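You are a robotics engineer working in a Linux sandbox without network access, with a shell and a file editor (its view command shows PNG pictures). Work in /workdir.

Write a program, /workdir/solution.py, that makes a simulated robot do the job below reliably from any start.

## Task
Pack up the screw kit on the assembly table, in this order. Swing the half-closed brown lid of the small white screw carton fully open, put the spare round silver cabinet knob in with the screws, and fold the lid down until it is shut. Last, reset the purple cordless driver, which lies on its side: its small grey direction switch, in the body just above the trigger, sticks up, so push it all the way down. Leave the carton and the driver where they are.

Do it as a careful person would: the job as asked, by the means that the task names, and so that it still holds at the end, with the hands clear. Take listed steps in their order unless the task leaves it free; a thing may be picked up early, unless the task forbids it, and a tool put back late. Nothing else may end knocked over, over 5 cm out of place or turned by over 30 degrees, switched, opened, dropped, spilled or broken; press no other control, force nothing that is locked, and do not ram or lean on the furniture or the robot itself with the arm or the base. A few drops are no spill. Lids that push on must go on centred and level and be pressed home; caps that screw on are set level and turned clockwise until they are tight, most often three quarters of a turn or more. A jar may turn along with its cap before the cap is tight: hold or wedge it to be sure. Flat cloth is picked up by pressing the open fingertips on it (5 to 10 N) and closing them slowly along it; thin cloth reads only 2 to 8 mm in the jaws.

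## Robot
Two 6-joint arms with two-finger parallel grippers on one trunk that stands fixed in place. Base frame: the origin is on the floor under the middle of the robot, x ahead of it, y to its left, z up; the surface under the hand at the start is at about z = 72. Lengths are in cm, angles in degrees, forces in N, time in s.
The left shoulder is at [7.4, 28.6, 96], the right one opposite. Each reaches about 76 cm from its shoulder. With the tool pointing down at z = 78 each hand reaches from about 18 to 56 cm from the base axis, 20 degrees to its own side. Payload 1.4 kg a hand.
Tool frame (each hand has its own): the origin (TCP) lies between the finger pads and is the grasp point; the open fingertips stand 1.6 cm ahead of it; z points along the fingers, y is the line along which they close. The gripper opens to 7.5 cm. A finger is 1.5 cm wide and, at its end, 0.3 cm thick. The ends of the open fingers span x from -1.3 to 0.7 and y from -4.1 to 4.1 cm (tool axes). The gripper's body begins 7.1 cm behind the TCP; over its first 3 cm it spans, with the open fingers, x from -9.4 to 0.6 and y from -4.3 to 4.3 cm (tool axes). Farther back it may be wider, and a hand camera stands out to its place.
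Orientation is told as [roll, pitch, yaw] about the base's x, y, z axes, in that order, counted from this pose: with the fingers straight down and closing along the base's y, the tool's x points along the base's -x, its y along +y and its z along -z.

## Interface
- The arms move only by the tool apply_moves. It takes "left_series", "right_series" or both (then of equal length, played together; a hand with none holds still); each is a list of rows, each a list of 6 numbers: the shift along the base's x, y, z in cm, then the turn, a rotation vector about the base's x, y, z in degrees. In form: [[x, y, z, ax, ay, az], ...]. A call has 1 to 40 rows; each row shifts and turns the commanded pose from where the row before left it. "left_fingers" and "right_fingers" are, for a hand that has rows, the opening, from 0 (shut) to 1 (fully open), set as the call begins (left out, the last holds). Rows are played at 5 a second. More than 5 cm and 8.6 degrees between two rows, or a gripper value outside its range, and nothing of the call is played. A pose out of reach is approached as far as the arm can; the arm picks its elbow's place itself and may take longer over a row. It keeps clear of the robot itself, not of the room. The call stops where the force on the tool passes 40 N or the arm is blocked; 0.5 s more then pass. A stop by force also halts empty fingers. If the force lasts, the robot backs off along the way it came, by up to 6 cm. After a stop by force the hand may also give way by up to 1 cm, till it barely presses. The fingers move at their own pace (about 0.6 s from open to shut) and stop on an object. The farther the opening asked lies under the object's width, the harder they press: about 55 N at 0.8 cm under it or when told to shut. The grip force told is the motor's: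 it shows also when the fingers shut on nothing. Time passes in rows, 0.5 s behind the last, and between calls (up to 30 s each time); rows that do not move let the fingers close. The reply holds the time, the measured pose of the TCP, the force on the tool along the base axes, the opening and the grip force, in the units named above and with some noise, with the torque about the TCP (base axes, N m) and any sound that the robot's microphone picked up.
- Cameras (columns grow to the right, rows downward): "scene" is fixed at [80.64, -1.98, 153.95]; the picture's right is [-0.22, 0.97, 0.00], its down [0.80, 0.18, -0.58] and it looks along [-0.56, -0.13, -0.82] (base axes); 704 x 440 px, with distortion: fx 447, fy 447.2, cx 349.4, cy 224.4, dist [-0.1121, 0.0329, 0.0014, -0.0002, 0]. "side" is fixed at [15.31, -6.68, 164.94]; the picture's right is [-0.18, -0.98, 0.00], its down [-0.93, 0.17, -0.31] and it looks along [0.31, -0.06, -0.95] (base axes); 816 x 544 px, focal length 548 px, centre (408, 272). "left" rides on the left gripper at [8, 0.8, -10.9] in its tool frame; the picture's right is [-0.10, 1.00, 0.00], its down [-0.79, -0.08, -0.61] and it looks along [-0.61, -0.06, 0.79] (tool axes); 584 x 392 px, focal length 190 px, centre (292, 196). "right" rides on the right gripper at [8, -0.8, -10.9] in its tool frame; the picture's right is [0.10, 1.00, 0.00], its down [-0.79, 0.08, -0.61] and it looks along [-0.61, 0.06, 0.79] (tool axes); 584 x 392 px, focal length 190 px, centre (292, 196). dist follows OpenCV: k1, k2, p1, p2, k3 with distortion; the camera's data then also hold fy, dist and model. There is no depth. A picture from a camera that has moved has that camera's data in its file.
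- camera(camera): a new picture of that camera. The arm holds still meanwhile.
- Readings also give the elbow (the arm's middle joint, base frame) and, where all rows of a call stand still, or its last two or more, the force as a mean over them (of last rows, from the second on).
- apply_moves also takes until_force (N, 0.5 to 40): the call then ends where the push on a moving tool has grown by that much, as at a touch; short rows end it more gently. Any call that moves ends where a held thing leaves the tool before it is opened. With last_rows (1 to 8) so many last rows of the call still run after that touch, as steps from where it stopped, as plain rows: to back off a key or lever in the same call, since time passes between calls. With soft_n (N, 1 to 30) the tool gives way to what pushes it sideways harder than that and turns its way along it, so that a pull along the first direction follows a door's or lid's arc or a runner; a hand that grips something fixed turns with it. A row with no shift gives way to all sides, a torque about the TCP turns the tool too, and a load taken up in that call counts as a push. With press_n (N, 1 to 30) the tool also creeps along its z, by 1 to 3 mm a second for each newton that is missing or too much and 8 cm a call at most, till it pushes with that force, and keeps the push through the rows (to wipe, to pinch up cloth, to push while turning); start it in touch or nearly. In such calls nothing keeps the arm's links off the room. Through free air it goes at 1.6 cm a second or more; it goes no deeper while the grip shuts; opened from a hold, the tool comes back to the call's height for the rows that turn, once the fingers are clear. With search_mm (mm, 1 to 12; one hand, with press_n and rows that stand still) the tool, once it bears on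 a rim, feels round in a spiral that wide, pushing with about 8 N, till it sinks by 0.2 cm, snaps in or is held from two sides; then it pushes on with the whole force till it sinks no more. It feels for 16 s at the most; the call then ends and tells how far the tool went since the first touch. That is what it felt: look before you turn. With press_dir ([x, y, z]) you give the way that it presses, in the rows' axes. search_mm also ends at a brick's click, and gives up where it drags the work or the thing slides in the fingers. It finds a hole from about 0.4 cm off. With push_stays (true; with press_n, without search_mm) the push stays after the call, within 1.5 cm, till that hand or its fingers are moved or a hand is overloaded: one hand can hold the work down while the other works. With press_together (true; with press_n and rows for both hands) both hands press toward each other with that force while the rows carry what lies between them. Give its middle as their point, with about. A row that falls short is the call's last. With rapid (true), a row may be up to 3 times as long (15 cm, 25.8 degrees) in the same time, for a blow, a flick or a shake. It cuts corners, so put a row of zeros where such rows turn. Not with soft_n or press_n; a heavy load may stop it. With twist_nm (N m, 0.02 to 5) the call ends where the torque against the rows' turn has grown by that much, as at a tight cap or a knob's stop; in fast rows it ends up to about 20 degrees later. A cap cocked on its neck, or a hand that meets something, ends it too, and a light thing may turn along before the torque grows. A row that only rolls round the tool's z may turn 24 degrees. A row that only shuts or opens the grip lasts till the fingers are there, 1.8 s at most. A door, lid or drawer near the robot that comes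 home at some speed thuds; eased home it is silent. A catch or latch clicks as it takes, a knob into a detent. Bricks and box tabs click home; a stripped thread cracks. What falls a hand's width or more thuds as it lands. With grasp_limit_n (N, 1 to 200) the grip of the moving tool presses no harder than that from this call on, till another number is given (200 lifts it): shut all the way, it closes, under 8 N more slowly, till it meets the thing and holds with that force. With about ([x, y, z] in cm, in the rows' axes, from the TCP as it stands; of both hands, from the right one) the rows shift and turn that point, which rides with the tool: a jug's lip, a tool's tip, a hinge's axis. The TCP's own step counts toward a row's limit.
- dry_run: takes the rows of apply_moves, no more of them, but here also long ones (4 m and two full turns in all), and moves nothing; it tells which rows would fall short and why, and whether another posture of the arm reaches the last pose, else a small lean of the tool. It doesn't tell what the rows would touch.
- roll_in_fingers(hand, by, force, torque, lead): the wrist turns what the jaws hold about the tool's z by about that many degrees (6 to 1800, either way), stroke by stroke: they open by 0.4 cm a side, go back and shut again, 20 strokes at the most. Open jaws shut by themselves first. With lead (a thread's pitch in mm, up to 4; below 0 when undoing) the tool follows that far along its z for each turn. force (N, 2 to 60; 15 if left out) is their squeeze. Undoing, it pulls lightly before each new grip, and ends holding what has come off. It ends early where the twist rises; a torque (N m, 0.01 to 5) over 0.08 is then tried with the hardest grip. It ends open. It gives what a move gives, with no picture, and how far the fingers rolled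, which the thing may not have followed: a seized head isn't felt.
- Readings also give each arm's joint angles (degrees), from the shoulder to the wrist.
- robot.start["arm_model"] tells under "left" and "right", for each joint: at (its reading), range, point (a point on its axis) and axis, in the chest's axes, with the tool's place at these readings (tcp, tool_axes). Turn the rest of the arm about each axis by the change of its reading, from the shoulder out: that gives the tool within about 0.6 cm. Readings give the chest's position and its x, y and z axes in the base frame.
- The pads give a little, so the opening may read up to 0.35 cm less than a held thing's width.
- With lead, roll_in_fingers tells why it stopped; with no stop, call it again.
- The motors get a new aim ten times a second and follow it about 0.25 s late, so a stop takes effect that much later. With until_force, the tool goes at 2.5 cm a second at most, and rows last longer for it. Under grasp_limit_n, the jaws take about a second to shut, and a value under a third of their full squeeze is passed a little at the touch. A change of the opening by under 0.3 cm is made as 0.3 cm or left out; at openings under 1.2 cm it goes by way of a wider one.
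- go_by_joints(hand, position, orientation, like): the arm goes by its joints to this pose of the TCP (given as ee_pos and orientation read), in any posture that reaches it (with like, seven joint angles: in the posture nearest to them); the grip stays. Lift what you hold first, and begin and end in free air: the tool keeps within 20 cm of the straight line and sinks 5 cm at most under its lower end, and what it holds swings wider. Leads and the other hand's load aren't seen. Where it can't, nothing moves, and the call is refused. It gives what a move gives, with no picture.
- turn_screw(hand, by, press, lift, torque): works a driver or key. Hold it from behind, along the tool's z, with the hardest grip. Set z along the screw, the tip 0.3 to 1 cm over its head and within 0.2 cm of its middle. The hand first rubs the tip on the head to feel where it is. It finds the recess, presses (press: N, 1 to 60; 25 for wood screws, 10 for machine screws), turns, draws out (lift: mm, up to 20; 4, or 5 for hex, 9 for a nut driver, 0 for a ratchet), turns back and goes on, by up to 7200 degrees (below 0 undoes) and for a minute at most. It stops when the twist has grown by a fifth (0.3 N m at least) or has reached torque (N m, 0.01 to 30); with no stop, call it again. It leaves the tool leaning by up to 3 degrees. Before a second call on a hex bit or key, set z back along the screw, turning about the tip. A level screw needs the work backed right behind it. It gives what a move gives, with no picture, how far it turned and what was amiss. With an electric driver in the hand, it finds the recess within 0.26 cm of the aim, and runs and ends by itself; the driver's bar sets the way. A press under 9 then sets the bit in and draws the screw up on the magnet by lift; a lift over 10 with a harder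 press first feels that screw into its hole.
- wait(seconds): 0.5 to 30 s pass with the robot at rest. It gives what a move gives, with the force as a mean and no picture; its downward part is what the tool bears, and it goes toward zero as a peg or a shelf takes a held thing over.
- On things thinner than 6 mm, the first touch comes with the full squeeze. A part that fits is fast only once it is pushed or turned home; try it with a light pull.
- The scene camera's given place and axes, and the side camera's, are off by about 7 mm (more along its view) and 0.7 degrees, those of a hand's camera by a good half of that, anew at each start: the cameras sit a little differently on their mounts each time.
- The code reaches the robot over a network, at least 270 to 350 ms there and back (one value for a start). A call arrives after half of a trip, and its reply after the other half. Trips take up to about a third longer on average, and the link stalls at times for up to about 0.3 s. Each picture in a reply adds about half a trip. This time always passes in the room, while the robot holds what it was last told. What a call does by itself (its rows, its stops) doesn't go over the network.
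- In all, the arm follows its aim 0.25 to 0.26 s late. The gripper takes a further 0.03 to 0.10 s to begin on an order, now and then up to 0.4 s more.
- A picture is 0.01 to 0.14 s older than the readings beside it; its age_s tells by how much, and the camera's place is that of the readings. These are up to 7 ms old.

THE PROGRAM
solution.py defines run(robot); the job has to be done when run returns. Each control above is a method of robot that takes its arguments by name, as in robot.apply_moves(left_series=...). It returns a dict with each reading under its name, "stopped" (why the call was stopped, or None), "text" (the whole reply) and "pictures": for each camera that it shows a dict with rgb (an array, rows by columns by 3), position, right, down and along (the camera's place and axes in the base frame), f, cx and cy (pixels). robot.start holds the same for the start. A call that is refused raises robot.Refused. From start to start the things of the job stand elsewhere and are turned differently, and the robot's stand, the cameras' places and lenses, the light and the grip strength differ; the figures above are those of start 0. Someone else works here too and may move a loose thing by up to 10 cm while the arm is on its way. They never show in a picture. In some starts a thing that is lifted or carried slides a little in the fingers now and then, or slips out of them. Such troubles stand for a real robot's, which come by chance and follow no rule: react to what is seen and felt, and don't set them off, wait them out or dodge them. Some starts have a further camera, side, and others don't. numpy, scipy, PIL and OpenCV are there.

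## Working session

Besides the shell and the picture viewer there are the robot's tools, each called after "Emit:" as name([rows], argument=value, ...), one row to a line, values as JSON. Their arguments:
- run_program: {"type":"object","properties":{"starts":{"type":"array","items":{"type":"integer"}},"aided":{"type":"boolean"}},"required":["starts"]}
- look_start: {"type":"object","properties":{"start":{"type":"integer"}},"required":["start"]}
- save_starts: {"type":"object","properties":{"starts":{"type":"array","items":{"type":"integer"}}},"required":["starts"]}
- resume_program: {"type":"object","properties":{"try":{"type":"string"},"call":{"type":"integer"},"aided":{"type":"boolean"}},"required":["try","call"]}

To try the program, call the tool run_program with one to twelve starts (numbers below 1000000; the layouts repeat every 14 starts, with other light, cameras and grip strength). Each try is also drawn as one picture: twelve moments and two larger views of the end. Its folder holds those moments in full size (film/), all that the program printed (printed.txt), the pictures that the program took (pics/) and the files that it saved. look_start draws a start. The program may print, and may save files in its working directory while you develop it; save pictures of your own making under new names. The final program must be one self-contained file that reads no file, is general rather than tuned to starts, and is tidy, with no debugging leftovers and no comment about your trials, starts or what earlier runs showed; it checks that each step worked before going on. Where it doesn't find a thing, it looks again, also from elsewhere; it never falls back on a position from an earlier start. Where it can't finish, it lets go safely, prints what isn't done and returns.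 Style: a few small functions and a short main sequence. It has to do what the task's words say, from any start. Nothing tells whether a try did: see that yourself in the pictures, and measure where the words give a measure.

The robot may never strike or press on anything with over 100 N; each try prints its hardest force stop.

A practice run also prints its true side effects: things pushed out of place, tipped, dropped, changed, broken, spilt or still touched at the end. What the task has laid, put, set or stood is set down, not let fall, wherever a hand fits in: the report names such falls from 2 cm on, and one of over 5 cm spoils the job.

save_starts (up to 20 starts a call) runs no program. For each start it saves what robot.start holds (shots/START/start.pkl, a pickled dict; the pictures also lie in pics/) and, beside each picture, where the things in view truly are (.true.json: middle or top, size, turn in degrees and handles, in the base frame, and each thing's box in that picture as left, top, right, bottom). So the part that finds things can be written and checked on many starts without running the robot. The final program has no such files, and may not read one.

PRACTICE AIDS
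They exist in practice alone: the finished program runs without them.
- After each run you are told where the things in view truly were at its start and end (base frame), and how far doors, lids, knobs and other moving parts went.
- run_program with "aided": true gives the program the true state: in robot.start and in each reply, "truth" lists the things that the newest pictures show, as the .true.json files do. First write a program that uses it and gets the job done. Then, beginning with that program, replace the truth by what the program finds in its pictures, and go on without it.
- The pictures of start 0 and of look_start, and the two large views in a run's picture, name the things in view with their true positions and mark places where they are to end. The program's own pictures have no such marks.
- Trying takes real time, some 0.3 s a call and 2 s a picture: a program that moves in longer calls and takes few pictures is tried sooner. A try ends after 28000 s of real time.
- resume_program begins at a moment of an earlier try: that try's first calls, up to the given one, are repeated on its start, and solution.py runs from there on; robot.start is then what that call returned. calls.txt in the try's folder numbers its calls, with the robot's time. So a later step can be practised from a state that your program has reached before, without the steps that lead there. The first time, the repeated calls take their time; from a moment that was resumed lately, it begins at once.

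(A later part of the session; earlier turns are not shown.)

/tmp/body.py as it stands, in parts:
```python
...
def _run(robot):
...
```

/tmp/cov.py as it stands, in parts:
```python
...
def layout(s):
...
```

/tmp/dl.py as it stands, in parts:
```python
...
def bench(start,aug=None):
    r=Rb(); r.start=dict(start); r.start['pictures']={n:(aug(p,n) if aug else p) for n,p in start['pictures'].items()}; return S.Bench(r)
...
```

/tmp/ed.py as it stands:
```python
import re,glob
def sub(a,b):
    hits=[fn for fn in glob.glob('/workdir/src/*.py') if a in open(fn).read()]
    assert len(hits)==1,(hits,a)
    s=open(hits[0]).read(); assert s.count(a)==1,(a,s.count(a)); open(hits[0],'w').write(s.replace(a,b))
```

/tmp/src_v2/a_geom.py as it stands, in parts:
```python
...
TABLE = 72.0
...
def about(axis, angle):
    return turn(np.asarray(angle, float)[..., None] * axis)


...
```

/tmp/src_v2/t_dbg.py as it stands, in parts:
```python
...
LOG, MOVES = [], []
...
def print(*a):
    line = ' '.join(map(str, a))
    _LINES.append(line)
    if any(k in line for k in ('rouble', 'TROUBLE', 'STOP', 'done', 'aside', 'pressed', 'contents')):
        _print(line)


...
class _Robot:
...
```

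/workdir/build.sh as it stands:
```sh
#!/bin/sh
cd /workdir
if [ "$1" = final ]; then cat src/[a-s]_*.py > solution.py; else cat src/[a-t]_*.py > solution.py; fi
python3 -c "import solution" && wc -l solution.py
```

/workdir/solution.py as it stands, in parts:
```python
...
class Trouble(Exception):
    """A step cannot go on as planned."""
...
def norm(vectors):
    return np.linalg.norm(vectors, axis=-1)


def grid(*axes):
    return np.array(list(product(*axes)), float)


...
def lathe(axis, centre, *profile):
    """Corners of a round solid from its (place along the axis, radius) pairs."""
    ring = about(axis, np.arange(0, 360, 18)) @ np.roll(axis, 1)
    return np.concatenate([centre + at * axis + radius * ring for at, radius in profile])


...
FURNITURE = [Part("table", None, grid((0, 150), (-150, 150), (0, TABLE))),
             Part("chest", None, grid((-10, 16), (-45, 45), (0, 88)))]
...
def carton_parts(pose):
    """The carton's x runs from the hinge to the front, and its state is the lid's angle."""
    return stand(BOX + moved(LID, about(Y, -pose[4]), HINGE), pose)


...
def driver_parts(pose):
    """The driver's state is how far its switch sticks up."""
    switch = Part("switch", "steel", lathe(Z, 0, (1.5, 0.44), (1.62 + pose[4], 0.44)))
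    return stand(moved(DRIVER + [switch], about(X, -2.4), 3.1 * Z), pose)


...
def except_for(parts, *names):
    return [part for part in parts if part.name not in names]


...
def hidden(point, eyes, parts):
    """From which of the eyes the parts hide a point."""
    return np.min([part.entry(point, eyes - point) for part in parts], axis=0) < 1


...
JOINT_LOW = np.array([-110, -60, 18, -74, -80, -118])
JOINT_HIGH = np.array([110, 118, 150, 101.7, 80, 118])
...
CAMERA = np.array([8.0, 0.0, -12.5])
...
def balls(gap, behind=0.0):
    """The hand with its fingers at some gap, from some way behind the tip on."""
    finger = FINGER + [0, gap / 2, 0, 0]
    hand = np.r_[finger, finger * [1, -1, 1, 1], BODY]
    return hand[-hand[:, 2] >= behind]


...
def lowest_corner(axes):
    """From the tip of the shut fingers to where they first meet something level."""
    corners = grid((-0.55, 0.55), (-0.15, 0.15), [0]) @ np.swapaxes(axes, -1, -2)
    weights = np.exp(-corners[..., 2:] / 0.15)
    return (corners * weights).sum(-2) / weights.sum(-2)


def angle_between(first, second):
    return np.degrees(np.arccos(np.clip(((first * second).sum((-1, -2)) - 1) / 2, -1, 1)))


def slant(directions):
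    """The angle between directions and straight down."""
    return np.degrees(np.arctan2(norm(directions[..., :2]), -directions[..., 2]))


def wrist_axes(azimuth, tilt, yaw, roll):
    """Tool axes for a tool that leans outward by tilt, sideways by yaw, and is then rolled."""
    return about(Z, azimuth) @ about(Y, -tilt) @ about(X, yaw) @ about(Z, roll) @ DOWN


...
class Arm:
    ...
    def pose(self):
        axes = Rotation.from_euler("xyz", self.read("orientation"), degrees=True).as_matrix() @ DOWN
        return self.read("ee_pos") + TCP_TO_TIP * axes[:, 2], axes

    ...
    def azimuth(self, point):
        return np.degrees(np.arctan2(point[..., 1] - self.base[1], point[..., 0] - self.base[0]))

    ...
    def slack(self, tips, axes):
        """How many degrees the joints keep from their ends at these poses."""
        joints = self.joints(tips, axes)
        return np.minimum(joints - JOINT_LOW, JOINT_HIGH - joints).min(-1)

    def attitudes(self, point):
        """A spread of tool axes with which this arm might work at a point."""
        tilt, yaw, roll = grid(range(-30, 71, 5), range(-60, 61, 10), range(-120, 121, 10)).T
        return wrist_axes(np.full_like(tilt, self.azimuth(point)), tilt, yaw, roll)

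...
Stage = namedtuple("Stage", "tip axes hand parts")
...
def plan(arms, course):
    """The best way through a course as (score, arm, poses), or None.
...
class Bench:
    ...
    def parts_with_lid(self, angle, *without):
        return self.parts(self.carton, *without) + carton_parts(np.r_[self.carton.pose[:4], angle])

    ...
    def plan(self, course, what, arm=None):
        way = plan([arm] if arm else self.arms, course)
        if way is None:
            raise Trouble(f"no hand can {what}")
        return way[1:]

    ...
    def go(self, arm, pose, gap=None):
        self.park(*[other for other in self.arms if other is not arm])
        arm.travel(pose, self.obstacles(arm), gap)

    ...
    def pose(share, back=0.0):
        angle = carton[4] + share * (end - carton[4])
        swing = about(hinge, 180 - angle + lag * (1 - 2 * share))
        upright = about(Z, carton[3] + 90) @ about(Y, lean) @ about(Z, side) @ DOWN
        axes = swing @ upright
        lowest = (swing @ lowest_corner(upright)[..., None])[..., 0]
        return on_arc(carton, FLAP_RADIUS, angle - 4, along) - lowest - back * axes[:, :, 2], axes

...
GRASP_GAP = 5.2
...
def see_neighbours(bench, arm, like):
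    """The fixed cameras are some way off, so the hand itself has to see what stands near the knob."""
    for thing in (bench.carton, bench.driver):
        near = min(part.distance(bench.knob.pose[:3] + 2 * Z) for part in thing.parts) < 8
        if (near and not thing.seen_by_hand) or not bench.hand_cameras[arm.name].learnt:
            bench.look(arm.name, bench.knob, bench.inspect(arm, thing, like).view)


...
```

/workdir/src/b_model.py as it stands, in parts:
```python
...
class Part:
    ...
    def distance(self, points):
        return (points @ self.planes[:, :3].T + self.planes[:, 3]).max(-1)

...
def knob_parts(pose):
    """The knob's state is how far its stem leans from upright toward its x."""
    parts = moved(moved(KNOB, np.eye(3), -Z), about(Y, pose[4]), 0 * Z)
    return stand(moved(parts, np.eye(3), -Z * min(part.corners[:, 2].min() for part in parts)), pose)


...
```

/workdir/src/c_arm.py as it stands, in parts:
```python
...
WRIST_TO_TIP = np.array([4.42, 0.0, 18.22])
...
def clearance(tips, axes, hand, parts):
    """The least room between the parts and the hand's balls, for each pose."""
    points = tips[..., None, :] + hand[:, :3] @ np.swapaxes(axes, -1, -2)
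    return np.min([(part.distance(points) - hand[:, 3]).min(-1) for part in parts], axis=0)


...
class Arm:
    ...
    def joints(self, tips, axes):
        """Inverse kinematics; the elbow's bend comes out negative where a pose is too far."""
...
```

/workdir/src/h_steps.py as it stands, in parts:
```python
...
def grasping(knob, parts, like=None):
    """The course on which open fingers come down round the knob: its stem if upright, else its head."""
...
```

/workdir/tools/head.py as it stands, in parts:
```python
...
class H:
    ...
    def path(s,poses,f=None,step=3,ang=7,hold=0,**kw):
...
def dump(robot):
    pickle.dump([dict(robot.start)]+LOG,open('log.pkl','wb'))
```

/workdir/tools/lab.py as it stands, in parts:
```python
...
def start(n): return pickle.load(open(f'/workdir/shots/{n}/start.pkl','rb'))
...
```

```bash
cd /workdir; cat > /tmp/cov2.py <<'E'
import sys; sys.path.insert(0,'/tmp')
from cov import *
from solution import *
CASES={1:[(74,-1),(74,2),(72,3),(74,-3),(77,-1),(76,3),(73,6),(63,3),(62,-1),(73,-7),(76,-5),(79,-1),(78,4),(74,8),(78,-6)],
 6:[(74,-2),(72,2),(72,-8)],9:[(66,5),(69,5),(74,10),(66,2),(70,3),(73,6),(76,10),(66,0),(72,1),(75,5),(71.3,-0.9)]}
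def g2(knob,parts,bank=0.4,cover=True,fine=False,back=5,up=0,gap=5.2,deep=1):
    spot=np.r_[knob[:2],knob[2]+1.55]
    def course(arm):
        if fine:
            tilt,yaw,roll=grid(np.arange(10,76,2.5),range(-70,71,5),range(-115,116,5)).T
            axes=wrist_axes(np.full_like(tilt,arm.azimuth(spot)),tilt,yaw,roll)
        else: axes=arm.attitudes(spot)
        axes=axes[np.abs(axes[:,2,1])<bank]
        tips=spot-axes@[-0.35,0,-deep]*[1,1,0]-lowest_corner(axes)*Z
        hover=tips-back*axes[:,:,2]+up*Z
        eyes=hover+axes@CAMERA
        merit=-(axes[:,2,1]/0.16)**2-slant(axes[:,:,2])/30
        if cover:
            covered=sum(hidden(point,eyes,parts) for point in spot+lathe(Z,0,(0,2.2))[::4])
            merit-=np.where(covered>2,np.inf,1.5*covered)
        hand,things=balls(gap),except_for(parts,'table')
        return merit,[Stage(hover,axes,hand,parts),Stage((hover+tips)/2,axes,hand,parts),Stage(tips,axes,balls(gap,2.5),parts),Stage(tips,axes,hand,things)]
    return course
VAR={'base':{},'nocover':dict(cover=False),'fine':dict(fine=True),'bank.6':dict(bank=.6),'bank.75':dict(bank=.75,gap=4.2),'up':dict(back=3,up=3),'bend':dict(bend=8),'all.4':dict(cover=False,fine=True,back=3,up=3,deep=.4),'all.6':dict(cover=False,fine=True,back=3,up=3,deep=.4,bank=.6,gap=4.4),'all.6b':dict(cover=False,fine=True,back=3,up=3,deep=.4,bank=.6,gap=4.4,bend=8)}
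def job2(a):
    L,xy=a
    for s in range(300,380):
        if s%14==L:
            try: arms,c,k,d=layout(s); break
            except KeyError: pass
    kk=np.array([*xy,72,0,0.]); res=[]
    for name,o in VAR.items():
        o=dict(o); S.JOINT_LOW[2]=o.pop('bend',18); t=''
        for lid in (45,170):
            w=plan(arms,g2(kk,FURNITURE+carton_parts(np.r_[c[:4],lid])+driver_parts(d),**o))
            t+=w[1].name[0] if w else '-'
        res.append(t)
    return L,xy,min(norm(np.array([*xy,73.3])-[7.4,y,96]) for y in (28.6,-28.6)),res
if __name__=='__main__':
    print(' '*22,' '.join(f'{n:8s}' for n in VAR))
    with Pool(2) as p:
        for L,xy,r,res in p.imap(job2,[(L,xy) for L in CASES for xy in CASES[L]]):
            print(f'{L} {str(xy):14s} {r:.1f} ',' '.join(f'{n:8s}' for n in res),flush=True)
E
time python3 /tmp/cov2.py; python3 - <<'E'
import pickle
s=pickle.load(open('/workdir/shots/300/start.pkl','rb'))
print(s['arm_model']['left'])
E
```

```text
                       base     nocover  fine     bank.6   bank.75  up       bend     all.4    all.6    all.6b  
1 (74, -1)       75.6  --       --       --       --       --       --       --       --       --       --      
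1 (74, 2)        75.2  --       --       --       --       --       --       --       --       --       ll      
1 (72, 3)        73.1  --       --       --       --       --       --       ll       l-       ll       ll      
1 (74, -3)       74.9  --       --       --       --       --       --       --       --       --       --      
1 (77, -1)       78.2  --       --       --       --       --       --       --       --       --       --      
1 (76, 3)        76.7  --       --       --       --       --       --       --       --       --       --      
1 (73, 6)        73.0  --       --       l-       l-       ll       --       ll       ll       ll       ll      
1 (63, 3)        65.3  --       --       --       --       rr       --       --       --       rr       rr      
1 (62, -1)       65.3  -r       -r       rr       rr       rr       -r       -r       rr       rr       rr      
1 (73, -7)       72.7  --       --       --       --       --       --       --       rr       rr       rr      
1 (76, -5)       76.0  --       --       --       --       --       --       --       --       --       --      
1 (79, -1)       80.0  --       --       --       --       --       --       --       --       --       --      
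1 (78, 4)        78.1  --       --       --       --       --       --       --       --       --       --      
1 (74, 8)        73.3  --       --       l-       ll       ll       --       l-       ll       ll       ll      
1 (78, -6)       77.5  --       --       --       --       --       --       --       --       --       --      
6 (74, -2)       75.2  --       --       --       --       rr       --       --       --       --       rr      
6 (72, 2)        73.5  --       --       --       ll       ll       --       --       ll       ll       ll      
6 (72, -8)       71.5  --       --       --       --       --       --       --       --       --       rr      
9 (66, 5)        67.1  --       --       --       --       --       --       --       --       --       --      
9 (69, 5)        69.8  --       --       --       l-       l-       --       --       --       l-       l-      
9 (74, 10)       72.8  l-       l-       l-       l-       l-       ll       l-       ll       ll       ll      
9 (66, 2)        68.2  --       --       --       --       --       --       --       --       --       --      
9 (70, 3)        71.3  --       --       --       --       --       --       --       --       --       ll      
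9 (73, 6)        73.0  --       --       --       --       --       --       l-       ll       ll       ll      
9 (76, 10)       74.6  --       --       --       --       l-       --       --       --       l-       l-      
9 (66, 0)        69.0  --       --       --       --       --       --       --       --       --       --      
9 (72, 1)        73.8  --       --       --       --       --       --       --       -l       -l       -l      
9 (75, 5)        75.1  --       --       --       --       --       --       --       --       --       l-      
9 (71.3, -0.9)   73.3  --       --       --       --       --       --       --       -r       -r       rr      
{'at': [-36.92, 4.62, 0.0, 94.57, 80.6, 90.61, -36.52], 'range': [[-148.0, 173.0], [-88.0, 118.0], [0.0, 0.0], [2.0, 175.0], [-88.0, 88.0], [2.0, 178.0], [-118.0, 118.0]], 'point': [[6.0, 30.0, -4.09], [7.6, 31.2, 0.0], [7.6, 31.2, 0.0], [9.3, 32.48, 26.31], [29.4, 47.58, 28.32], [32.58, 49.97, 20.94], [29.41, 47.64, 17.39]], 'axis': [[0.0, 0.0, -1.0], [-0.6007, 0.7995, 0.0], [0.0, 0.0, 0.0], [-0.6007, 0.7995, 0.0], [-0.6007, 0.7995, 0.0], [0.7995, 0.6007, 0.0036], [0.0035, -0.0106, 0.9999]], 'slides': [False, False, False, False, False, False, False], 'tcp': [24.97, 47.75, 4.31], 'tool_axes': [[-1.0, -0.007, 0.0034], [-0.007, 0.9999, 0.0107], [-0.0035, 0.0106, -0.9999]]}
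real	2m34.098s
user	4m59.169s
sys	0m2.777s
```

```bash
cd /workdir; cat > /tmp/cov3.py <<'E'
import sys; sys.path.insert(0,'/tmp')
from cov2 import *
def raking(knob,parts,goal):
    start=knob[:3]+0.7*Z; way=goal-knob[:3]; ahead=way/norm(way)
    def course(arm):
        axes=arm.attitudes(start)
        flat=axes[:,:,2]*[1,1,0]; along=flat-(flat@ahead)[:,None]*ahead
        tips=start+1.2*along-lowest_corner(axes)*Z
        low=balls(0)[:16*2]
        pts=low[:,:3]@np.swapaxes(axes,-1,-2)
        front=np.where(pts[...,2]-low[:,3]<2.4,pts@ahead+low[:,3],-9).max(1)
        tips=tips-(front+2.1)[:,None]*ahead
        merit=-slant(axes[:,:,2])/30-(front/1.5)**2-(axes[:,2,1]/0.5)**2
        hand,things=balls(0),except_for(parts,'table')
        st=[Stage(tips+5*Z,axes,hand,parts+knob_parts(knob)),Stage(tips+2*Z,axes,hand,parts+knob_parts(knob)),Stage(tips,axes,hand,things+knob_parts(knob))]
        for f in (0,.5,1): st+=[Stage(tips+f*way,axes,balls(0,2.5),parts),Stage(tips+f*way,axes,hand,things)]
        return merit,st
    return course
def job3(a):
    L,xy=a
    for s in range(300,380):
        if s%14==L:
            try: arms,c,k,d=layout(s); break
            except KeyError: pass
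    kk=np.array([*xy,72,0,0.]); res=[]
    for lid in (45,170):
        parts=FURNITURE+carton_parts(np.r_[c[:4],lid])+driver_parts(d); things=except_for(parts,'table','floor')
        found=[]
        for a in range(0,360,30):
            dirn=about(Z,a)@X
            for r in (5,8,11):
                goal=kk[:3]+r*dirn
                if min(p.distance(kk[:3]+np.linspace(0,r,8)[:,None]*dirn+1.5*Z).min() for p in things)<2.0: break
                w=plan(arms,grasping(np.r_[goal,0,0],parts))
                if w and w[0]>-14:
                    v=plan(arms,raking(kk,parts,goal))
                    if v: found.append(f'{a}/{r}{v[1].name[0]}{v[0]:.0f}')
                    break
        res.append(found)
    return L,xy,min(norm(np.array([*xy,73.3])-[7.4,y,96]) for y in (28.6,-28.6)),res
if __name__=='__main__':
    with Pool(2) as p:
        for L,xy,r,res in p.imap(job3,[(L,xy) for L in CASES for xy in CASES[L]]):
            print(f'{L} {str(xy):14s} {r:.1f} ',' '.join(res[0]),'|',' '.join(res[1]),flush=True)
E
time python3 /tmp/cov3.py
```

```text
1 (74, -1)       75.6   | 
1 (74, 2)        75.2   | 
1 (72, 3)        73.1  240/5l-50 | 
1 (74, -3)       74.9   | 
1 (77, -1)       78.2   | 
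1 (76, 3)        76.7   | 
1 (73, 6)        73.0   | 
1 (63, 3)        65.3  90/5r-6 | 
1 (62, -1)       65.3  30/5r-4 60/8r-6 | 30/5r-4
1 (73, -7)       72.7   | 
1 (76, -5)       76.0   | 
1 (79, -1)       80.0   | 
1 (78, 4)        78.1   | 
1 (74, 8)        73.3   | 
1 (78, -6)       77.5   | 
6 (74, -2)       75.2   | 
6 (72, 2)        73.5  240/5l-8 | 240/5l-7
6 (72, -8)       71.5   | 
9 (66, 5)        67.1   | 
9 (69, 5)        69.8   | 
9 (74, 10)       72.8   | 
9 (66, 2)        68.2   | 
9 (70, 3)        71.3   | 
9 (73, 6)        73.0   | 
9 (76, 10)       74.6   | 
9 (66, 0)        69.0   | 
9 (72, 1)        73.8   | 
9 (75, 5)        75.1   | 
9 (71.3, -0.9)   73.3   | 
real	5m11.743s
user	10m9.358s
sys	0m2.800s
```

```bash
cd /workdir; cat > /tmp/reach.py <<'E'
import sys; sys.path.insert(0,'/tmp')
from cov2 import *
arms,c,k,d=layout(303)
arm=arms[0]; print(arm.base)
for gap,bank in ((5.2,.4),(4.4,.6),(4.2,.75),(0,1.1)):
  for bend in (19.5,10):
    tilt,yaw,roll=grid(np.arange(10,86,2.5),range(-70,71,5),range(-115,116,5)).T
    axes=wrist_axes(0*tilt,tilt,yaw,roll)
    ok=np.abs(axes[:,2,1])<bank
    z=TABLE+(1.55 if gap else 0.7)-lowest_corner(axes)[:,2]
    tips=np.c_[0*z+60,0*z,z]
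    ok&=clearance(tips,axes,balls(gap,2.5),FURNITURE[:1])>0.1
    ok&=clearance(tips,axes,balls(gap),FURNITURE[:1])>-0.1
    best=None
    for r in np.arange(66,80,0.25):
        off=axes@WRIST_TO_TIP
        t=np.c_[np.sqrt(r*r-off[:,1]**2),off[:,1],z]+arm.base
        j=arm.joints(t,axes)
        g=ok&(j[:,2]>bend)&(j[:,1]<116)&(j[:,3]>-72)
        if g.any(): i=np.flatnonzero(g)[0]; best=(r,tilt[i],yaw[i],roll[i],j[i])
    print(gap,bank,bend,best)
E
python3 /tmp/reach.py
```

```text
[ 6. 30.  0.]
5.2 0.4 19.5 (np.float64(72.25), np.float64(57.5), np.float64(-5.0), np.float64(-30.0), array([  0. ,  85.8,  20.1,  16.6,  -5. , -30. ]))
5.2 0.4 10 (np.float64(72.75), np.float64(57.5), np.float64(-5.0), np.float64(-30.0), array([  0. ,  89.5,  12.3,  20.7,  -5. , -30. ]))
4.4 0.6 19.5 (np.float64(73.75), np.float64(62.5), np.float64(-5.0), np.float64(-45.0), array([  0. ,  88.3,  20.5,   8.7,  -5. , -45. ]))
4.4 0.6 10 (np.float64(74.25), np.float64(62.5), np.float64(-5.0), np.float64(-45.0), array([  0. ,  91.9,  12.9,  12.7,  -5. , -45. ]))
4.2 0.75 19.5 (np.float64(74.5), np.float64(65.0), np.float64(-15.0), np.float64(-60.0), array([  0. ,  89.7,  21.8,   3.5, -15. , -60. ]))
4.2 0.75 10 (np.float64(75.25), np.float64(65.0), np.float64(-10.0), np.float64(-60.0), array([  0. ,  95.2,  10.2,   9.6, -10. , -60. ]))
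0 1.1 19.5 (np.float64(75.0), np.float64(62.5), np.float64(-15.0), np.float64(-100.0), array([   0. ,   93.8,   19.8,    3.9,  -15. , -100. ]))
0 1.1 10 (np.float64(75.5), np.float64(62.5), np.float64(-15.0), np.float64(-100.0), array([   0. ,   97.5,   12. ,    8.1,  -15. , -100. ]))
```

```bash
cd /workdir; cat > /tmp/cov4.py <<'E'
import sys; sys.path.insert(0,'/tmp')
import cov2
from cov2 import *
cov2.VAR.clear()
F=dict(fine=True,back=3,up=3,deep=.4)
cov2.VAR.update({'.6/5.2':dict(F,bank=.6),'.6/4.2':dict(F,bank=.6,gap=4.2),'.72/4.2':dict(F,bank=.72,gap=4.2),'.72/b5':dict(F,bank=.72,gap=4.2,back=5,up=0),'.72/u4':dict(F,bank=.72,gap=4.2,back=2,up=4),'.72/d.7':dict(F,bank=.72,gap=4.2,deep=.7),'.72/noc':dict(F,bank=.72,gap=4.2,cover=False),'.72/b13':dict(F,bank=.72,gap=4.2,bend=12)})
if __name__=='__main__':
    print(' '*22,' '.join(f'{n:8s}' for n in VAR))
    with Pool(2) as p:
        for L,xy,r,res in p.imap(job2,[(L,xy) for L in CASES for xy in CASES[L] if xy[0]<76.5]):
            print(f'{L} {str(xy):14s} {r:.1f} ',' '.join(f'{n:8s}' for n in res),flush=True)
E
time python3 /tmp/cov4.py
```

```text
                       .6/5.2   .6/4.2   .72/4.2  .72/b5   .72/u4   .72/d.7  .72/noc  .72/b13 
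1 (74, -1)       75.6  --       --       --       --       --       --       --       --      
1 (74, 2)        75.2  --       --       ll       -l       ll       ll       ll       ll      
1 (72, 3)        73.1  ll       ll       ll       ll       ll       ll       ll       ll      
1 (74, -3)       74.9  --       --       --       --       --       --       --       --      
1 (76, 3)        76.7  --       --       --       --       --       --       --       --      
1 (73, 6)        73.0  ll       ll       ll       ll       ll       ll       ll       ll      
1 (63, 3)        65.3  rr       rr       rr       rr       rr       rr       rr       rr      
1 (62, -1)       65.3  rr       rr       rr       rr       rr       rr       rr       rr      
1 (73, -7)       72.7  --       --       rr       --       rr       --       rr       rr      
1 (76, -5)       76.0  --       --       --       --       --       --       --       --      
1 (74, 8)        73.3  ll       ll       ll       ll       ll       ll       ll       ll      
6 (74, -2)       75.2  --       --       rr       rr       rr       rr       rr       rr      
6 (72, 2)        73.5  ll       ll       ll       ll       ll       ll       ll       ll      
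6 (72, -8)       71.5  --       rr       rr       rr       rr       rr       rr       rr      
9 (66, 5)        67.1  --       --       --       --       --       --       l-       l-      
9 (69, 5)        69.8  l-       l-       l-       l-       l-       l-       l-       l-      
9 (74, 10)       72.8  ll       ll       ll       l-       ll       ll       ll       ll      
9 (66, 2)        68.2  --       --       --       --       --       --       --       --      
9 (70, 3)        71.3  --       --       --       --       --       l-       --       l-      
9 (73, 6)        73.0  ll       ll       ll       l-       ll       ll       ll       ll      
9 (76, 10)       74.6  l-       l-       ll       l-       ll       l-       ll       ll      
9 (66, 0)        69.0  --       --       --       --       --       --       --       --      
9 (72, 1)        73.8  --       --       --       --       --       --       -l       --      
9 (75, 5)        75.1  --       --       -l       --       -l       -l       -l       ll      
9 (71.3, -0.9)   73.3  -r       -r       -r       rr       -r       --       -r       rr      
real	9m11.579s
user	17m49.515s
sys	0m15.895s
```

```bash
cd /tmp; python3 - <<'E'
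from ed import sub
sub('''    def attitudes(self, point):
        """A spread of tool axes with which this arm might work at a point."""
        tilt, yaw, roll = grid(range(-30, 71, 5), range(-60, 61, 10), range(-120, 121, 10)).T
''','''    def attitudes(self, point, step=10):
        """A spread of tool axes with which this arm might work at a point."""
        tilt, yaw, roll = grid(np.arange(-30, 71, step / 2), range(-60, 61, step), range(-120, 121, step)).T
''')
sub('''GRASP_GAP = 5.2
WIDER_THAN_SCREWS = 0.95


def grasping(knob, parts, like=None):
''','''# The fingers' gap, how steep the line between them may be, how far they reach past the knob's middle,
# how far back and up they hover first, and the step between the attitudes that are considered.
Grasp = namedtuple("Grasp", "gap bank depth back up step")
EASY, STRAINED = Grasp(5.2, 0.4, 1.0, 5, 0, 10), Grasp(4.2, 0.72, 0.5, 3, 3, 5)
WIDER_THAN_SCREWS = 0.95


def grasping(knob, parts, grasp, like):
''')
sub('''        axes = arm.attitudes(spot)
        axes = axes[np.abs(axes[:, 2, 1]) < 0.4]
        tips = spot - axes @ [-0.35, 0, -1] * [1, 1, 0] - lowest_corner(axes) * Z
        hover = tips - 5 * axes[:, :, 2]
''','''        axes = arm.attitudes(spot, grasp.step)
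        axes = axes[np.abs(axes[:, 2, 1]) < grasp.bank]
        tips = spot + axes @ [0.35, 0, grasp.depth] * [1, 1, 0] - lowest_corner(axes) * Z
        hover = tips - grasp.back * axes[:, :, 2] + grasp.up * Z
''')
sub('''        hand, things = balls(GRASP_GAP), except_for(parts, "table")
''','''        hand, things = balls(grasp.gap), except_for(parts, "table")
''')
sub('''Stage(tips, axes, balls(GRASP_GAP, 2.5), parts), Stage(tips, axes, hand, things)]
    return course
''','''Stage(tips, axes, balls(grasp.gap, 2.5), parts), Stage(tips, axes, hand, things)]
    return course


def plan_grasp(arms, knob, parts, like=None):
    """The best way to take the knob as (score, arm, poses, gap), or None; a strained one only at need."""
    for grasp in (EASY, STRAINED):
        way = plan(arms, grasping(knob, parts, grasp, like))
        if way:
            return *way, grasp.gap
    return None
''')
sub('''        way = plan(bench.arms, grasping(bench.knob.pose, bench.parts_with_lid(angle, bench.knob)))
''','''        way = plan_grasp(bench.arms, bench.knob.pose, bench.parts_with_lid(angle, bench.knob))
''')
sub('''    def way(arm=None, like=None):
        return bench.plan(grasping(knob.pose, bench.parts(knob), like), "take the knob", arm)

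    for _ in range(4):
        arm, poses = way()
        see_neighbours(bench, arm, poses[0][1])
        poses = way(arm)[1]
        for _ in range(3):
            bench.go(arm, poses[0], GRASP_GAP)
''','''    def way(arms, like=None):
        found = plan_grasp(arms, knob.pose, bench.parts(knob), like)
        if found is None:
            raise Trouble("no hand can take the knob")
        return found[1:]

    for _ in range(4):
        arm, poses, _ = way(bench.arms)
        see_neighbours(bench, arm, poses[0][1])
        arm, poses, gap = way([arm])
        for _ in range(3):
            bench.go(arm, poses[0], gap)
''')
sub('''            poses = way(arm, axes)[1]
            if angle_between(poses[0][1], axes) < 8 and norm(poses[0][0] - arm.pose[0]) < 1.8:
                return arm, poses
''','''            arm, poses, gap = way([arm], axes)
            shift, swing = norm(poses[0][0] - arm.pose[0]), angle_between(poses[0][1], axes)
            if shift < 1.8 and swing < 8 and abs(arm.gap - gap) < 0.5:
                return arm, poses
''')
sub("hand = np.r_[balls(GRASP_GAP), [[*arm.held, 3]]]","hand = np.r_[balls(EASY.gap), [[*arm.held, 3]]]")
E
cd /workdir; grep -n "GRASP_GAP\|grasping(" src/*.py; ./build.sh; cat >> solution.py <<'E'

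_RESUME = '/workdir/runs/042_start319'
def run(robot):
    wrapped = _Robot(robot)
    old = pickle.load(open('/workdir/runs/tmp247.pkl', 'rb'))
    now = robot.wait(seconds=0.5)
    wrapped.start = {**old, **{k: v for k, v in now.items() if k != 'pictures'}}
    global _OLD
    _OLD = old
    try:
        _run(wrapped)
    finally:
        pickle.dump([dict(robot.start)] + LOG, open('log.pkl', 'wb'))
        open('debug.txt', 'w').write('\n'.join(_LINES))
        pickle.dump(MOVES, open('moves.pkl', 'wb'))
E
```

```text
src/h_steps.py:135:def grasping(knob, parts, grasp, like):
src/h_steps.py:162:        way = plan(arms, grasping(knob, parts, grasp, like))
src/t_dbg.py:164:                    A = b.plan(grasping(np.array([64.2, 16.6, 72, 0, 0]), FURNITURE), '')[1][0][1]
1595 solution.py
```

Emit:
save_starts(starts=[247])

```text
shots/247: start.pkl, pics/000_scene.true.json, pics/000_right.true.json, pics/000_left.true.json, pics/000_side.true.json
```

```bash
cd /workdir; sed -i "s#/workdir/runs/tmp247.pkl#/workdir/shots/247/start.pkl#" solution.py; tail -18 solution.py | head -6; python3 -c "import solution"
```

```text
        pickle.dump([dict(robot.start)] + LOG, open('log.pkl', 'wb'))
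        open('debug.txt', 'w').write('\n'.join(_LINES))
        pickle.dump(MOVES, open('moves.pkl', 'wb'))

_RESUME = '/workdir/runs/042_start319'
def run(robot):
```

Emit:
resume_program(try="046_start247", call=27, aided=true)

```text
start 247: the program ran to its end; ended at 396 s after 58 calls; force stops 0; side effects: none; picture: runs/048_start247/film.png
truly, at the start (base frame, cm): carton lid middle [55.8, 2.9, 83.1], turned to 39.8 degrees (shut 0.0, open 170.0); cabinet knob middle [66.5, 9.6, 73.3], turned 90.0 degrees; open screw carton middle [55.9, 2.1, 75.7], turned 95.0 degrees; cordless driver direction switch middle [62.2, -16.0, 75.5], slid to 0.8 (shut 0.0, open 0.8); carcass screw middle [51.7, 0.4, 72.8], turned 101.0 degrees; carcass screw middle [53.9, 1.1, 72.8], turned 96.0 degrees; carcass screw middle [55.6, 3.4, 72.8], turned 93.0 degrees; battery pack middle [59.0, -29.7, 75.7], turned -18.0 degrees; cordless driver middle [63.5, -19.2, 75.2], turned -18.0 degrees; carcass screw middle [58.1, 1.3, 72.8], turned 100.0 degrees; cordless driver trigger middle [64.4, -18.3, 75.1], slid to -0.0 (shut 0.0, open 0.8); carcass screw middle [60.2, 3.4, 72.8], turned 102.0 degrees
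truly, at the end (base frame, cm): carton lid middle [54.8, 12.5, 80.6], turned to 170.0 degrees (shut 0.0, open 170.0); cabinet knob middle [71.3, -0.9, 73.3], turned 54.0 degrees; open screw carton middle [55.9, 2.2, 75.7], turned 96.0 degrees; cordless driver direction switch middle [62.2, -16.0, 75.5], slid to 0.8 (shut 0.0, open 0.8)
truly, parts that move: carton lid turns from 0 (shut) to 170 (open) degrees: 39.8 at the start, 39.8 to 170 on the way, 170 at the end; cordless driver direction switch slides from 0 (shut) to 8 (open) mm: 8 at the start, 8 to 8 on the way, 8 at the end; cordless driver trigger slides from 0 (shut) to 8 (open) mm: -0 at the start, -0 to -0 on the way, -0 at the end; cordless driver chuck turns from 0 (shut) to 360 (open) degrees: -0 at the start, -0 to -0 on the way, -0 at the end; battery release button turns from 0 (shut) to 10 (open) degrees: -0 at the start, -0 to -0 on the way, -0 at the end
Trouble: no hand can take the knob.
Trouble: no hand can take the knob.
Trouble: no hand can take the knob.
Trouble: no hand can take the knob.
Trouble: no hand can take the knob.
Trouble: no hand can take the knob.
Trouble: no hand can take the knob.
Trouble: no hand can take the knob.
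Not done: put the knob in, shut the lid, reset the switch.
```

```bash
cd /workdir; cut -c1-170 runs/048_start247/debug.txt | head -30
```

```text
cameras ['scene', 'right', 'left', 'side']
  #1 scene carton [ 54.7   2.1  71.6 274.3  39.9] c0.87 e0.93 err [-1.2 -0.  -0.4 -0.7  0.1]
  #1 scene driver [ 61.8 -15.9  72.1 342.5   0.8] c0.84 e0.90 err [-0.4  0.1  0.1  0.5 -0. ]
  #1 scene knob [70.3 -0.8 72.   0.  -0. ] c0.79 e0.82 err [-1.   0.1 -0.   0.  -0. ]
sweep_lid 94.9
  #2 right carton [ 56.6   2.2  71.8 272.3  39.9] c0.83 e0.90 err [ 0.7  0.1 -0.2 -2.7  0.1]
  #3 right carton [ 56.6   2.   72.  273.7 169.1] c0.71 e0.96 err [ 0.7 -0.2  0.  -2.3 -0.9]
pack_knob 134.0
pick_knob 134.0
Trouble: no hand can take the knob.
let_go 134.0
  #4 scene carton [ 55.4   2.1  72.4 275.5 169.4] c0.73 e0.94 err [-0.5 -0.1  0.4 -0.5 -0.6]
  #4 scene driver [ 61.8 -15.9  72.  342.6   0.8] c0.84 e0.89 err [-0.4  0.1  0.   0.6 -0. ]
  #5 left carton [ 56.1   0.9  72.7 277.2 168.1] c0.82 e0.92 err [ 0.2 -1.3  0.7  1.2 -1.9]
pack_knob 159.3
pick_knob 159.3
Trouble: no hand can take the knob.
let_go 159.3
  #6 scene carton [ 55.5   1.9  72.5 275.8 169.5] c0.73 e0.95 err [-0.4 -0.3  0.5 -0.2 -0.5]
  #6 scene driver [ 61.8 -15.8  72.  342.6   0.8] c0.84 e0.90 err [-0.4  0.2  0.   0.6 -0. ]
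  #7 left carton [ 56.    0.4  73.1 277.7 170.8] c0.65 e0.81 err [ 0.1 -1.8  1.1  1.7  0.8]
pack_knob 184.1
pick_knob 184.1
Trouble: no hand can take the knob.
let_go 184.1
  #8 scene carton [ 55.4   1.8  72.5 275.8 169.7] c0.73 e0.94 err [-0.5 -0.4  0.5 -0.2 -0.3]
  #8 scene driver [ 61.8 -15.9  72.  342.5   0.8] c0.84 e0.90 err [-0.4  0.1  0.   0.5 -0. ]
  #9 left carton [ 55.8   1.2  73.  276.9 170.5] c0.65 e0.80 err [-0.1 -1.   1.   0.9  0.5]
pack_knob 208.6
pick_knob 208.6
```

```bash
cd /workdir; ./build.sh; cat > /tmp/cov5.py <<'E'
import sys; sys.path.insert(0,'/tmp')
from cov import *
from solution import *
def best(arms,kk,parts,bank=.72,gap=4.2,deep=.5,bend=19.5):
    spot=np.r_[kk[:2],73.55]; out=(-9,None)
    things=except_for(parts,'table','chest','floor')
    things=[p for p in things if p.distance(spot)<25]
    for arm in arms:
        axes=arm.attitudes(spot,5); axes=axes[np.abs(axes[:,2,1])<bank]
        tips=spot+axes@[0.35,0,deep]*[1,1,0]-lowest_corner(axes)*Z
        j=arm.joints(tips,axes)
        lo=JOINT_LOW+1.5; lo[2]=bend
        ok=np.all((j>lo)&(j<JOINT_HIGH-1.5),1)
        tips,axes=tips[ok],axes[ok]
        if not len(tips): continue
        ok=clearance(tips,axes,balls(gap,2.5),FURNITURE[:1])>0.1
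        tips,axes=tips[ok],axes[ok]
        if not len(tips): continue
        room=clearance(tips,axes,balls(gap),things); i=room.argmax()
        if room[i]>out[0]:
            pts=tips[i]+balls(gap)[:,:3]@axes[i].T
            D=np.array([p.distance(pts)-balls(gap)[:,3] for p in things]); a,b=np.unravel_index(D.argmin(),D.shape)
            out=(room[i],arm.name[0],things[a].name,balls(gap)[b],arm.joints(tips[i],axes[i]))
    return out
def row(a):
    lid,x,kw=a
    arms,c,k,d=layout(303)
    parts=FURNITURE+carton_parts(np.r_[c[:4],lid])+driver_parts(d)
    return x,[best(arms,np.array([x,y]),parts,**kw) for y in range(-4,9,2)]
if __name__=='__main__':
  with Pool(2) as p:
    for lid,kw in ((45,{}),(170,{}),(45,dict(bend=12)),(45,dict(bank=1.1))):
        print('lid',lid,kw,'y=',list(range(-4,9,2)))
        for x,r in p.imap(row,[(lid,x,kw) for x in (65,67,69,71,73)]):
            print(x,' '.join(f"{o[0]:5.1f}{o[1]} {o[2][:4]:4s}z{o[3][2]:3.0f}x{o[3][0]:2.0f}" if o[1] else '      ---        ' for o in r),flush=True)
E
time python3 /tmp/cov5.py
```

```text
1595 solution.pyTraceback (most recent call last):
  File "/tmp/cov5.py", line 35, in <module>
    print(x,' '.join(f"{o[0]:5.1f}{o[1]} {o[2][:4]:4s}z{o[3][2]:3.0f}x{o[3][0]:2.0f}" if o[1] else '      ---        ' for o in r),flush=True)
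    ~~~~~^^^^^^^^^^^^^^^^^^^^^^^^^^^^^^^^^^^^^^^^^^^^^^^^^^^^^^^^^^^^^^^^^^^^^^^^^^^^^^^^^^^^^^^^^^^^^^^^^^^^^^^^^^^^^^^^^^^^^^^^^^^^^^^^^^^^^
TypeError: print() got an unexpected keyword argument 'flush'

real	0m5.081s
user	0m8.869s
sys	0m0.926s
```

```bash
cd /workdir; ./build.sh final; time python3 /tmp/cov5.py
```

```text
1387 solution.py
lid 45 {} y= [-4, -2, 0, 2, 4, 6, 8]
65   0.5r wallz -5x-4   0.3r motoz -8x-4  -0.1r wallz-14x 9  -0.2r wallz -3x 0  -0.3l lid z -8x-0   0.9l wallz-14x 9   1.6l wallz -2x 0
67   0.6r wallz-14x 9   0.3r lid z-14x 9   0.2r flapz-10x-1  -0.3r wallz -6x-0   0.1l lid z -8x-0   0.8l wallz -5x 0   2.3l wallz -3x 0
69   1.0r motoz -8x-0   0.5r motoz -8x-0   0.4r wallz-14x 9  -0.2l wallz-14x 9   0.4l lid z-10x-1   1.4l wallz -8x-0   2.3l lid z-14x 9
71   0.7r wallz-10x-1   0.6r wallz-14x 5   0.0r wallz-14x 3   0.1l lid z-14x-4   0.5l wallz-14x 9   1.8l wallz-10x-1   2.6l wallz-10x-1
73   0.0r motoz -8x-0  -0.3r wallz-14x 3  -0.5r wallz-14x 1  -0.2l wallz-14x 1   0.5l lid z-10x-8   1.1l wallz-10x-1   2.6l wallz-10x-1
lid 170 {} y= [-4, -2, 0, 2, 4, 6, 8]
65   0.6r motoz -5x-4   0.5r wallz -2x 0  -0.1r wallz-14x 9  -0.2r wallz -3x-3  -0.3r wallz -3x 0  -0.4l lid z-14x 5  -0.3l lid z-10x-1
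67   0.9r motoz -6x-3   0.9r wallz-10x-1   0.3r wallz-10x-1  -0.3r wallz -6x-0  -0.2l lid z-10x-1  -0.1l lid z-10x-1   0.1l lid z-10x-1
69   1.0r motoz -8x-0   0.5r motoz -8x-0   0.4r wallz-14x 9   0.1l wallz-10x-1   0.1l lid z-10x-1   0.1l lid z-10x-1   0.5l lid z-14x 1
71   0.7r wallz-10x-1   0.6r wallz-14x 5   0.5l wallz-10x-1   0.8l wallz-10x-1   0.7l wallz-14x 3   0.6l wallz-14x 5   0.5l lid z-10x-1
73   0.2r wallz-14x 9   0.2r wallz-14x 1  -0.1r wallz-14x 9  -0.1l wallz-10x-4   0.5l wallz-10x-1   0.8l wallz-10x-1   1.1l wallz-10x-1
lid 45 {'bend': 12} y= [-4, -2, 0, 2, 4, 6, 8]
65   0.5r wallz -5x-4   0.3r motoz -8x-4  -0.1r wallz-14x 9  -0.2r wallz -3x 0  -0.2l wallz -5x 0   0.9l wallz-14x 9   1.6l wallz -2x 0
67   0.6r wallz-14x 9   0.3r lid z-14x 9   0.2r wallz -6x-0  -0.1r wallz -6x-0   0.4l lid z -8x-0   1.2l wallz -5x 0   2.3l wallz -3x 0
69   1.0r motoz -8x-0   0.5r motoz -8x-0   0.4r wallz-14x 9  -0.0r wallz -8x-0   0.7l lid z-10x-1   1.4l wallz -8x-0   2.8l lid z-14x 9
71   0.7r wallz-10x-1   0.7r motoz-10x-1   0.3r wallz-10x-1   0.1l lid z-14x-4   1.1l wallz-10x-1   2.1l wallz-10x-1   2.6l wallz-10x-1
73   0.0r motoz -8x-0  -0.0r flapz-20x-4  -0.3r wallz-14x 1   0.1l wallz -8x-9   0.9l lid z-10x-8   1.6l wallz-10x-1   3.1l wallz-10x-1
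lid 45 {'bank': 1.1} y= [-4, -2, 0, 2, 4, 6, 8]
65   0.5r wallz -5x-4   0.3r motoz -8x-4  -0.1r wallz-14x 9  -0.2r wallz -3x 0   0.4l wallz -6x-0   1.1l wallz -8x-0   1.6l wallz -2x 0
67   0.6r wallz-14x 9   0.3r lid z-14x 9   0.2r flapz-10x-1  -0.1r motoz-10x-8   0.8l wallz -8x-0   1.8l lid z-14x 9   2.7l lid z-14x 9
69   1.0r motoz -8x-0   0.5r motoz -8x-0   0.4r wallz-14x 9  -0.2l wallz-14x 9   0.9l wallz-10x-1   2.1l wallz-10x-1   2.8l wallz -8x-0
71   0.7r wallz-10x-1   0.6r wallz-14x 5   0.0r wallz-10x-1   0.1l lid z-14x-4   0.5l wallz-14x 9   1.8l wallz-10x-1   2.9l lid z-10x-1
73   0.0r motoz -8x-0   0.0r motoz -8x-9  -0.2r wallz-14x 1   0.0l lid z-14x 1   0.5l lid z-10x-8   1.1l wallz-10x-1   2.6l wallz-10x-1
real	0m29.852s
user	0m51.234s
sys	0m4.898s
```

```bash
cd /tmp; python3 - <<'E'
from ed import sub
sub('''# The fingers' gap, how steep the line between them may be, how far they reach past the knob's middle,
# how far back and up they hover first, and the step between the attitudes that are considered.
Grasp = namedtuple("Grasp", "gap bank depth back up step")
EASY, STRAINED = Grasp(5.2, 0.4, 1.0, 5, 0, 10), Grasp(4.2, 0.72, 0.5, 3, 3, 5)
''','''# The fingers' gap, how steep the line between them may be, how far they reach past the knob's middle,
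# how far back and up they hover, the step between attitudes, and how much of the hand's margin is given up.
Grasp = namedtuple("Grasp", "gap bank depth back up step squeeze")
GRASPS = [Grasp(5.2, 0.4, 1.0, 5, 0, 10, 0), Grasp(4.2, 0.72, 0.5, 2, 4, 5, -0.3),
          Grasp(4.2, 0.72, 0.5, 2, 4, 5, 0.2), Grasp(4.2, 0.72, 0.5, 2, 4, 5, 0.7)]
''')
sub('''        axes = axes[np.abs(axes[:, 2, 1]) < grasp.bank]
        tips = spot + axes @ [0.35, 0, grasp.depth] * [1, 1, 0] - lowest_corner(axes) * Z
''','''        tips = spot + axes @ [0.35, 0, grasp.depth] * [1, 1, 0] - lowest_corner(axes) * Z
        usable = (np.abs(axes[:, 2, 1]) < grasp.bank) & (arm.slack(tips, axes) > 0)
        tips, axes = tips[usable], axes[usable]
''')
sub('''        merit = -(axes[:, 2, 1] / 0.16) ** 2 - slant(axes[:, :, 2]) / 30 - (slant(spot - eyes) / 40) ** 2
''','''        merit = -(2.5 * axes[:, 2, 1] / grasp.bank) ** 2 - slant(axes[:, :, 2]) / 30 - (slant(spot - eyes) / 40) ** 2
''')
sub('''        hand, things = balls(grasp.gap), except_for(parts, "table")
        return merit, [Stage(hover, axes, hand, parts), Stage((hover + tips) / 2, axes, hand, parts),
                       Stage(tips, axes, balls(grasp.gap, 2.5), parts), Stage(tips, axes, hand, things)]
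''','''        hand, things = balls(grasp.gap) - [0, 0, 0, grasp.squeeze], except_for(parts, "table")
        return merit, [Stage(hover, axes, hand, parts), Stage((hover + tips) / 2, axes, hand, parts),
                       Stage(tips, axes, balls(grasp.gap, 2.5), FURNITURE), Stage(tips, axes, hand, things)]
''')
sub('''    """The best way to take the knob as (score, arm, poses, gap), or None; a strained one only at need."""
    for grasp in (EASY, STRAINED):
        way = plan(arms, grasping(knob, parts, grasp, like))
        if way:
            return *way, grasp.gap
''','''    """The best way to take the knob as (score, arm, poses, gap), or None; a cramped one only at need."""
    for rank, grasp in enumerate(GRASPS):
        way = plan(arms, grasping(knob, parts, grasp, like))
        if way:
            return way[0] - 10 * rank, *way[1:], grasp.gap
''')
sub("balls(EASY.gap)","balls(GRASPS[0].gap)")
E
cd /workdir; sed -n '/^def plan(/,/return best/p' src/g_bench.py >/dev/null; ./build.sh final; cat > /tmp/cov6.py <<'E'
import sys; sys.path.insert(0,'/tmp')
from cov import *
from solution import *
def row(a):
    s,x,ys=a
    arms,c,k,d=layout(s); out=[]; t=time.process_time()
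    for y in ys:
        txt=''
        for lid in (45,170):
            parts=FURNITURE+carton_parts(np.r_[c[:4],lid])+driver_parts(d)
            w=plan_grasp(arms,np.array([x,y,72,0,0.]),parts)
            txt+=f"{w[1].name[0]}{-w[0]:2.0f} " if w else '--- '
        out.append(txt)
    return x,out,(time.process_time()-t)/len(ys)/2
if __name__=='__main__':
  with Pool(2) as p:
    for s,xs,ys in ((303,(65,67,69,71,73,75),range(-4,11,2)),(309,(61,63,65,69,72,74,76),range(-8,9,2))):
        print(s%14,'y=',list(ys))
        for x,r,t in p.imap(row,[(s,x,ys) for x in xs]):
            print(x,'| '.join(r),f'{t:.1f}s',flush=True)
E
time python3 /tmp/cov6.py
```

```text
1389 solution.py
9 y= [-4, -2, 0, 2, 4, 6, 8, 10]
65 r21 r21 | r40 r30 | --- r37 | --- l37 | l47 l37 | l25 l37 | l10 l37 | l 4 l36  3.3s
67 r20 r20 | r33 r32 | r37 r37 | --- r45 | l49 l44 | l21 l43 | l11 l38 | l 6 l36  2.7smultiprocessing.pool.RemoteTraceback: 
"""
Traceback (most recent call last):
  File "/tmp/cov6.py", line 11, in row
    w=plan_grasp(arms,np.array([x,y,72,0,0.]),parts)
  File "/workdir/solution.py", line 1134, in plan_grasp
    way = plan(arms, grasping(knob, parts, grasp, like))
  File "/workdir/solution.py", line 832, in plan
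    if scores[batch[0]] <= (best[0] if best else -np.inf):
              ~~~~~^^^
IndexError: index 0 is out of bounds for axis 0 with size 0
"""

The above exception was the direct cause of the following exception:

Traceback (most recent call last):
  File "/tmp/cov6.py", line 19, in <module>
    for x,r,t in p.imap(row,[(s,x,ys) for x in xs]):
                 ~~~~~~^^^^^^^^^^^^^^^^^^^^^^^^^^^^
IndexError: index 0 is out of bounds for axis 0 with size 0

real	1m9.792s
user	2m10.967s
sys	0m1.567s
```

```bash
cd /tmp; python3 - <<'E'
from ed import sub
sub('''        for batch in np.array_split(np.argsort(-scores), len(scores) // 100 + 1):
            if scores[batch[0]] <= (best[0] if best else -np.inf):
''','''        for batch in np.array_split(np.argsort(-scores), len(scores) // 100 + 1):
            if scores[batch].max(initial=-np.inf) <= (best[0] if best else -np.inf):
''')
E
cd /workdir; ./build.sh final; time python3 /tmp/cov6.py
```

```text
1389 solution.py
9 y= [-4, -2, 0, 2, 4, 6, 8, 10]
65 r21 r21 | r40 r30 | --- r37 | --- l37 | l47 l37 | l25 l37 | l10 l37 | l 4 l36  3.3s
67 r20 r20 | r33 r32 | r37 r37 | --- r45 | l49 l44 | l21 l43 | l11 l38 | l 6 l36  2.6s
69 r29 r23 | r31 r23 | r37 r30 | --- --- | l36 l42 | l21 l41 | l11 l40 | l 8 l29  1.6s
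71 r30 r22 | r33 r25 | --- r38 | --- l39 | l26 l33 | l18 l31 | l12 l29 | l 9 l21  0.8s
73 r36 r36 | --- r39 | --- --- | --- l38 | l36 l35 | l24 l24 | l15 l22 | l12 l20  0.5s
75 --- --- | --- --- | --- --- | --- --- | --- l39 | l28 l28 | l24 l34 | l22 l26  0.4s
1 y= [-8, -6, -4, -2, 0, 2, 4, 6, 8]
61 r 4 r 4 | r 5 r 5 | r 6 r 5 | r10 r 9 | r25 r23 | r47 l36 | l49 l35 | l25 l36 | l13 l36  3.0s
63 r10 r 8 | r 6 r 5 | r 5 r 5 | r 8 r 6 | r15 r11 | r24 r22 | l36 r36 | l18 l37 | l 5 l36  1.9s
65 r30 r19 | r10 r 9 | r 5 r 5 | r 9 r 6 | r11 r10 | r16 r16 | l21 r24 | l11 l36 | l 6 l36  1.2s
69 r24 r24 | r13 r13 | r 9 r 9 | r10 r 9 | r12 r12 | l20 r17 | l11 l18 | l10 l17 | l 7 l18  0.2s
72 r45 r39 | r22 r22 | r22 r22 | r25 r25 | l26 l24 | l23 l21 | l20 l20 | l13 l19 | l12 l18  0.4s
74 --- --- | --- r39 | --- --- | --- --- | --- --- | l28 l27 | l24 l24 | l22 l25 | l20 l22  0.5s
76 --- --- | --- --- | --- --- | --- --- | --- --- | --- --- | --- --- | l40 --- | l26 l38  0.4s
real	2m28.751s
user	4m43.397s
sys	0m3.019s
```

```bash
cd /workdir; cat > /tmp/resume_tail.py <<'E'

def run(robot):
    wrapped = _Robot(robot)
    old = pickle.load(open('/workdir/shots/STARTNO/start.pkl', 'rb'))
    now = robot.wait(seconds=0.5)
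    wrapped.start = {**old, **{k: v for k, v in now.items() if k != 'pictures'}}
    global _OLD
    _OLD = old
    try:
        _run(wrapped)
    finally:
        pickle.dump([dict(robot.start)] + LOG, open('log.pkl', 'wb'))
        open('debug.txt', 'w').write('\n'.join(_LINES))
        pickle.dump(MOVES, open('moves.pkl', 'wb'))
E
cat >> src/t_dbg.py <<'E'


_hover, _hold = hover_over_knob, check_hold


def hover_over_knob(bench):
    arm, poses = _hover(bench)
    a = poses[0][1]
    print('   grasp', arm.name, f'gap {arm.gap:.1f} bank {a[2, 1]:.2f} slant {slant(a[:, 2]):.0f}', arm.joints(*poses[2]).round(0))
    return arm, poses


def check_hold(arm):
    print(f'   hold {arm.gap:.2f}')
    _hold(arm)
E
sed -i "s/'pressed', 'contents')/'pressed', 'contents', 'grasp')/" src/t_dbg.py
./build.sh; sed s/STARTNO/247/ /tmp/resume_tail.py >> solution.py
```

```text
1612 solution.py
```

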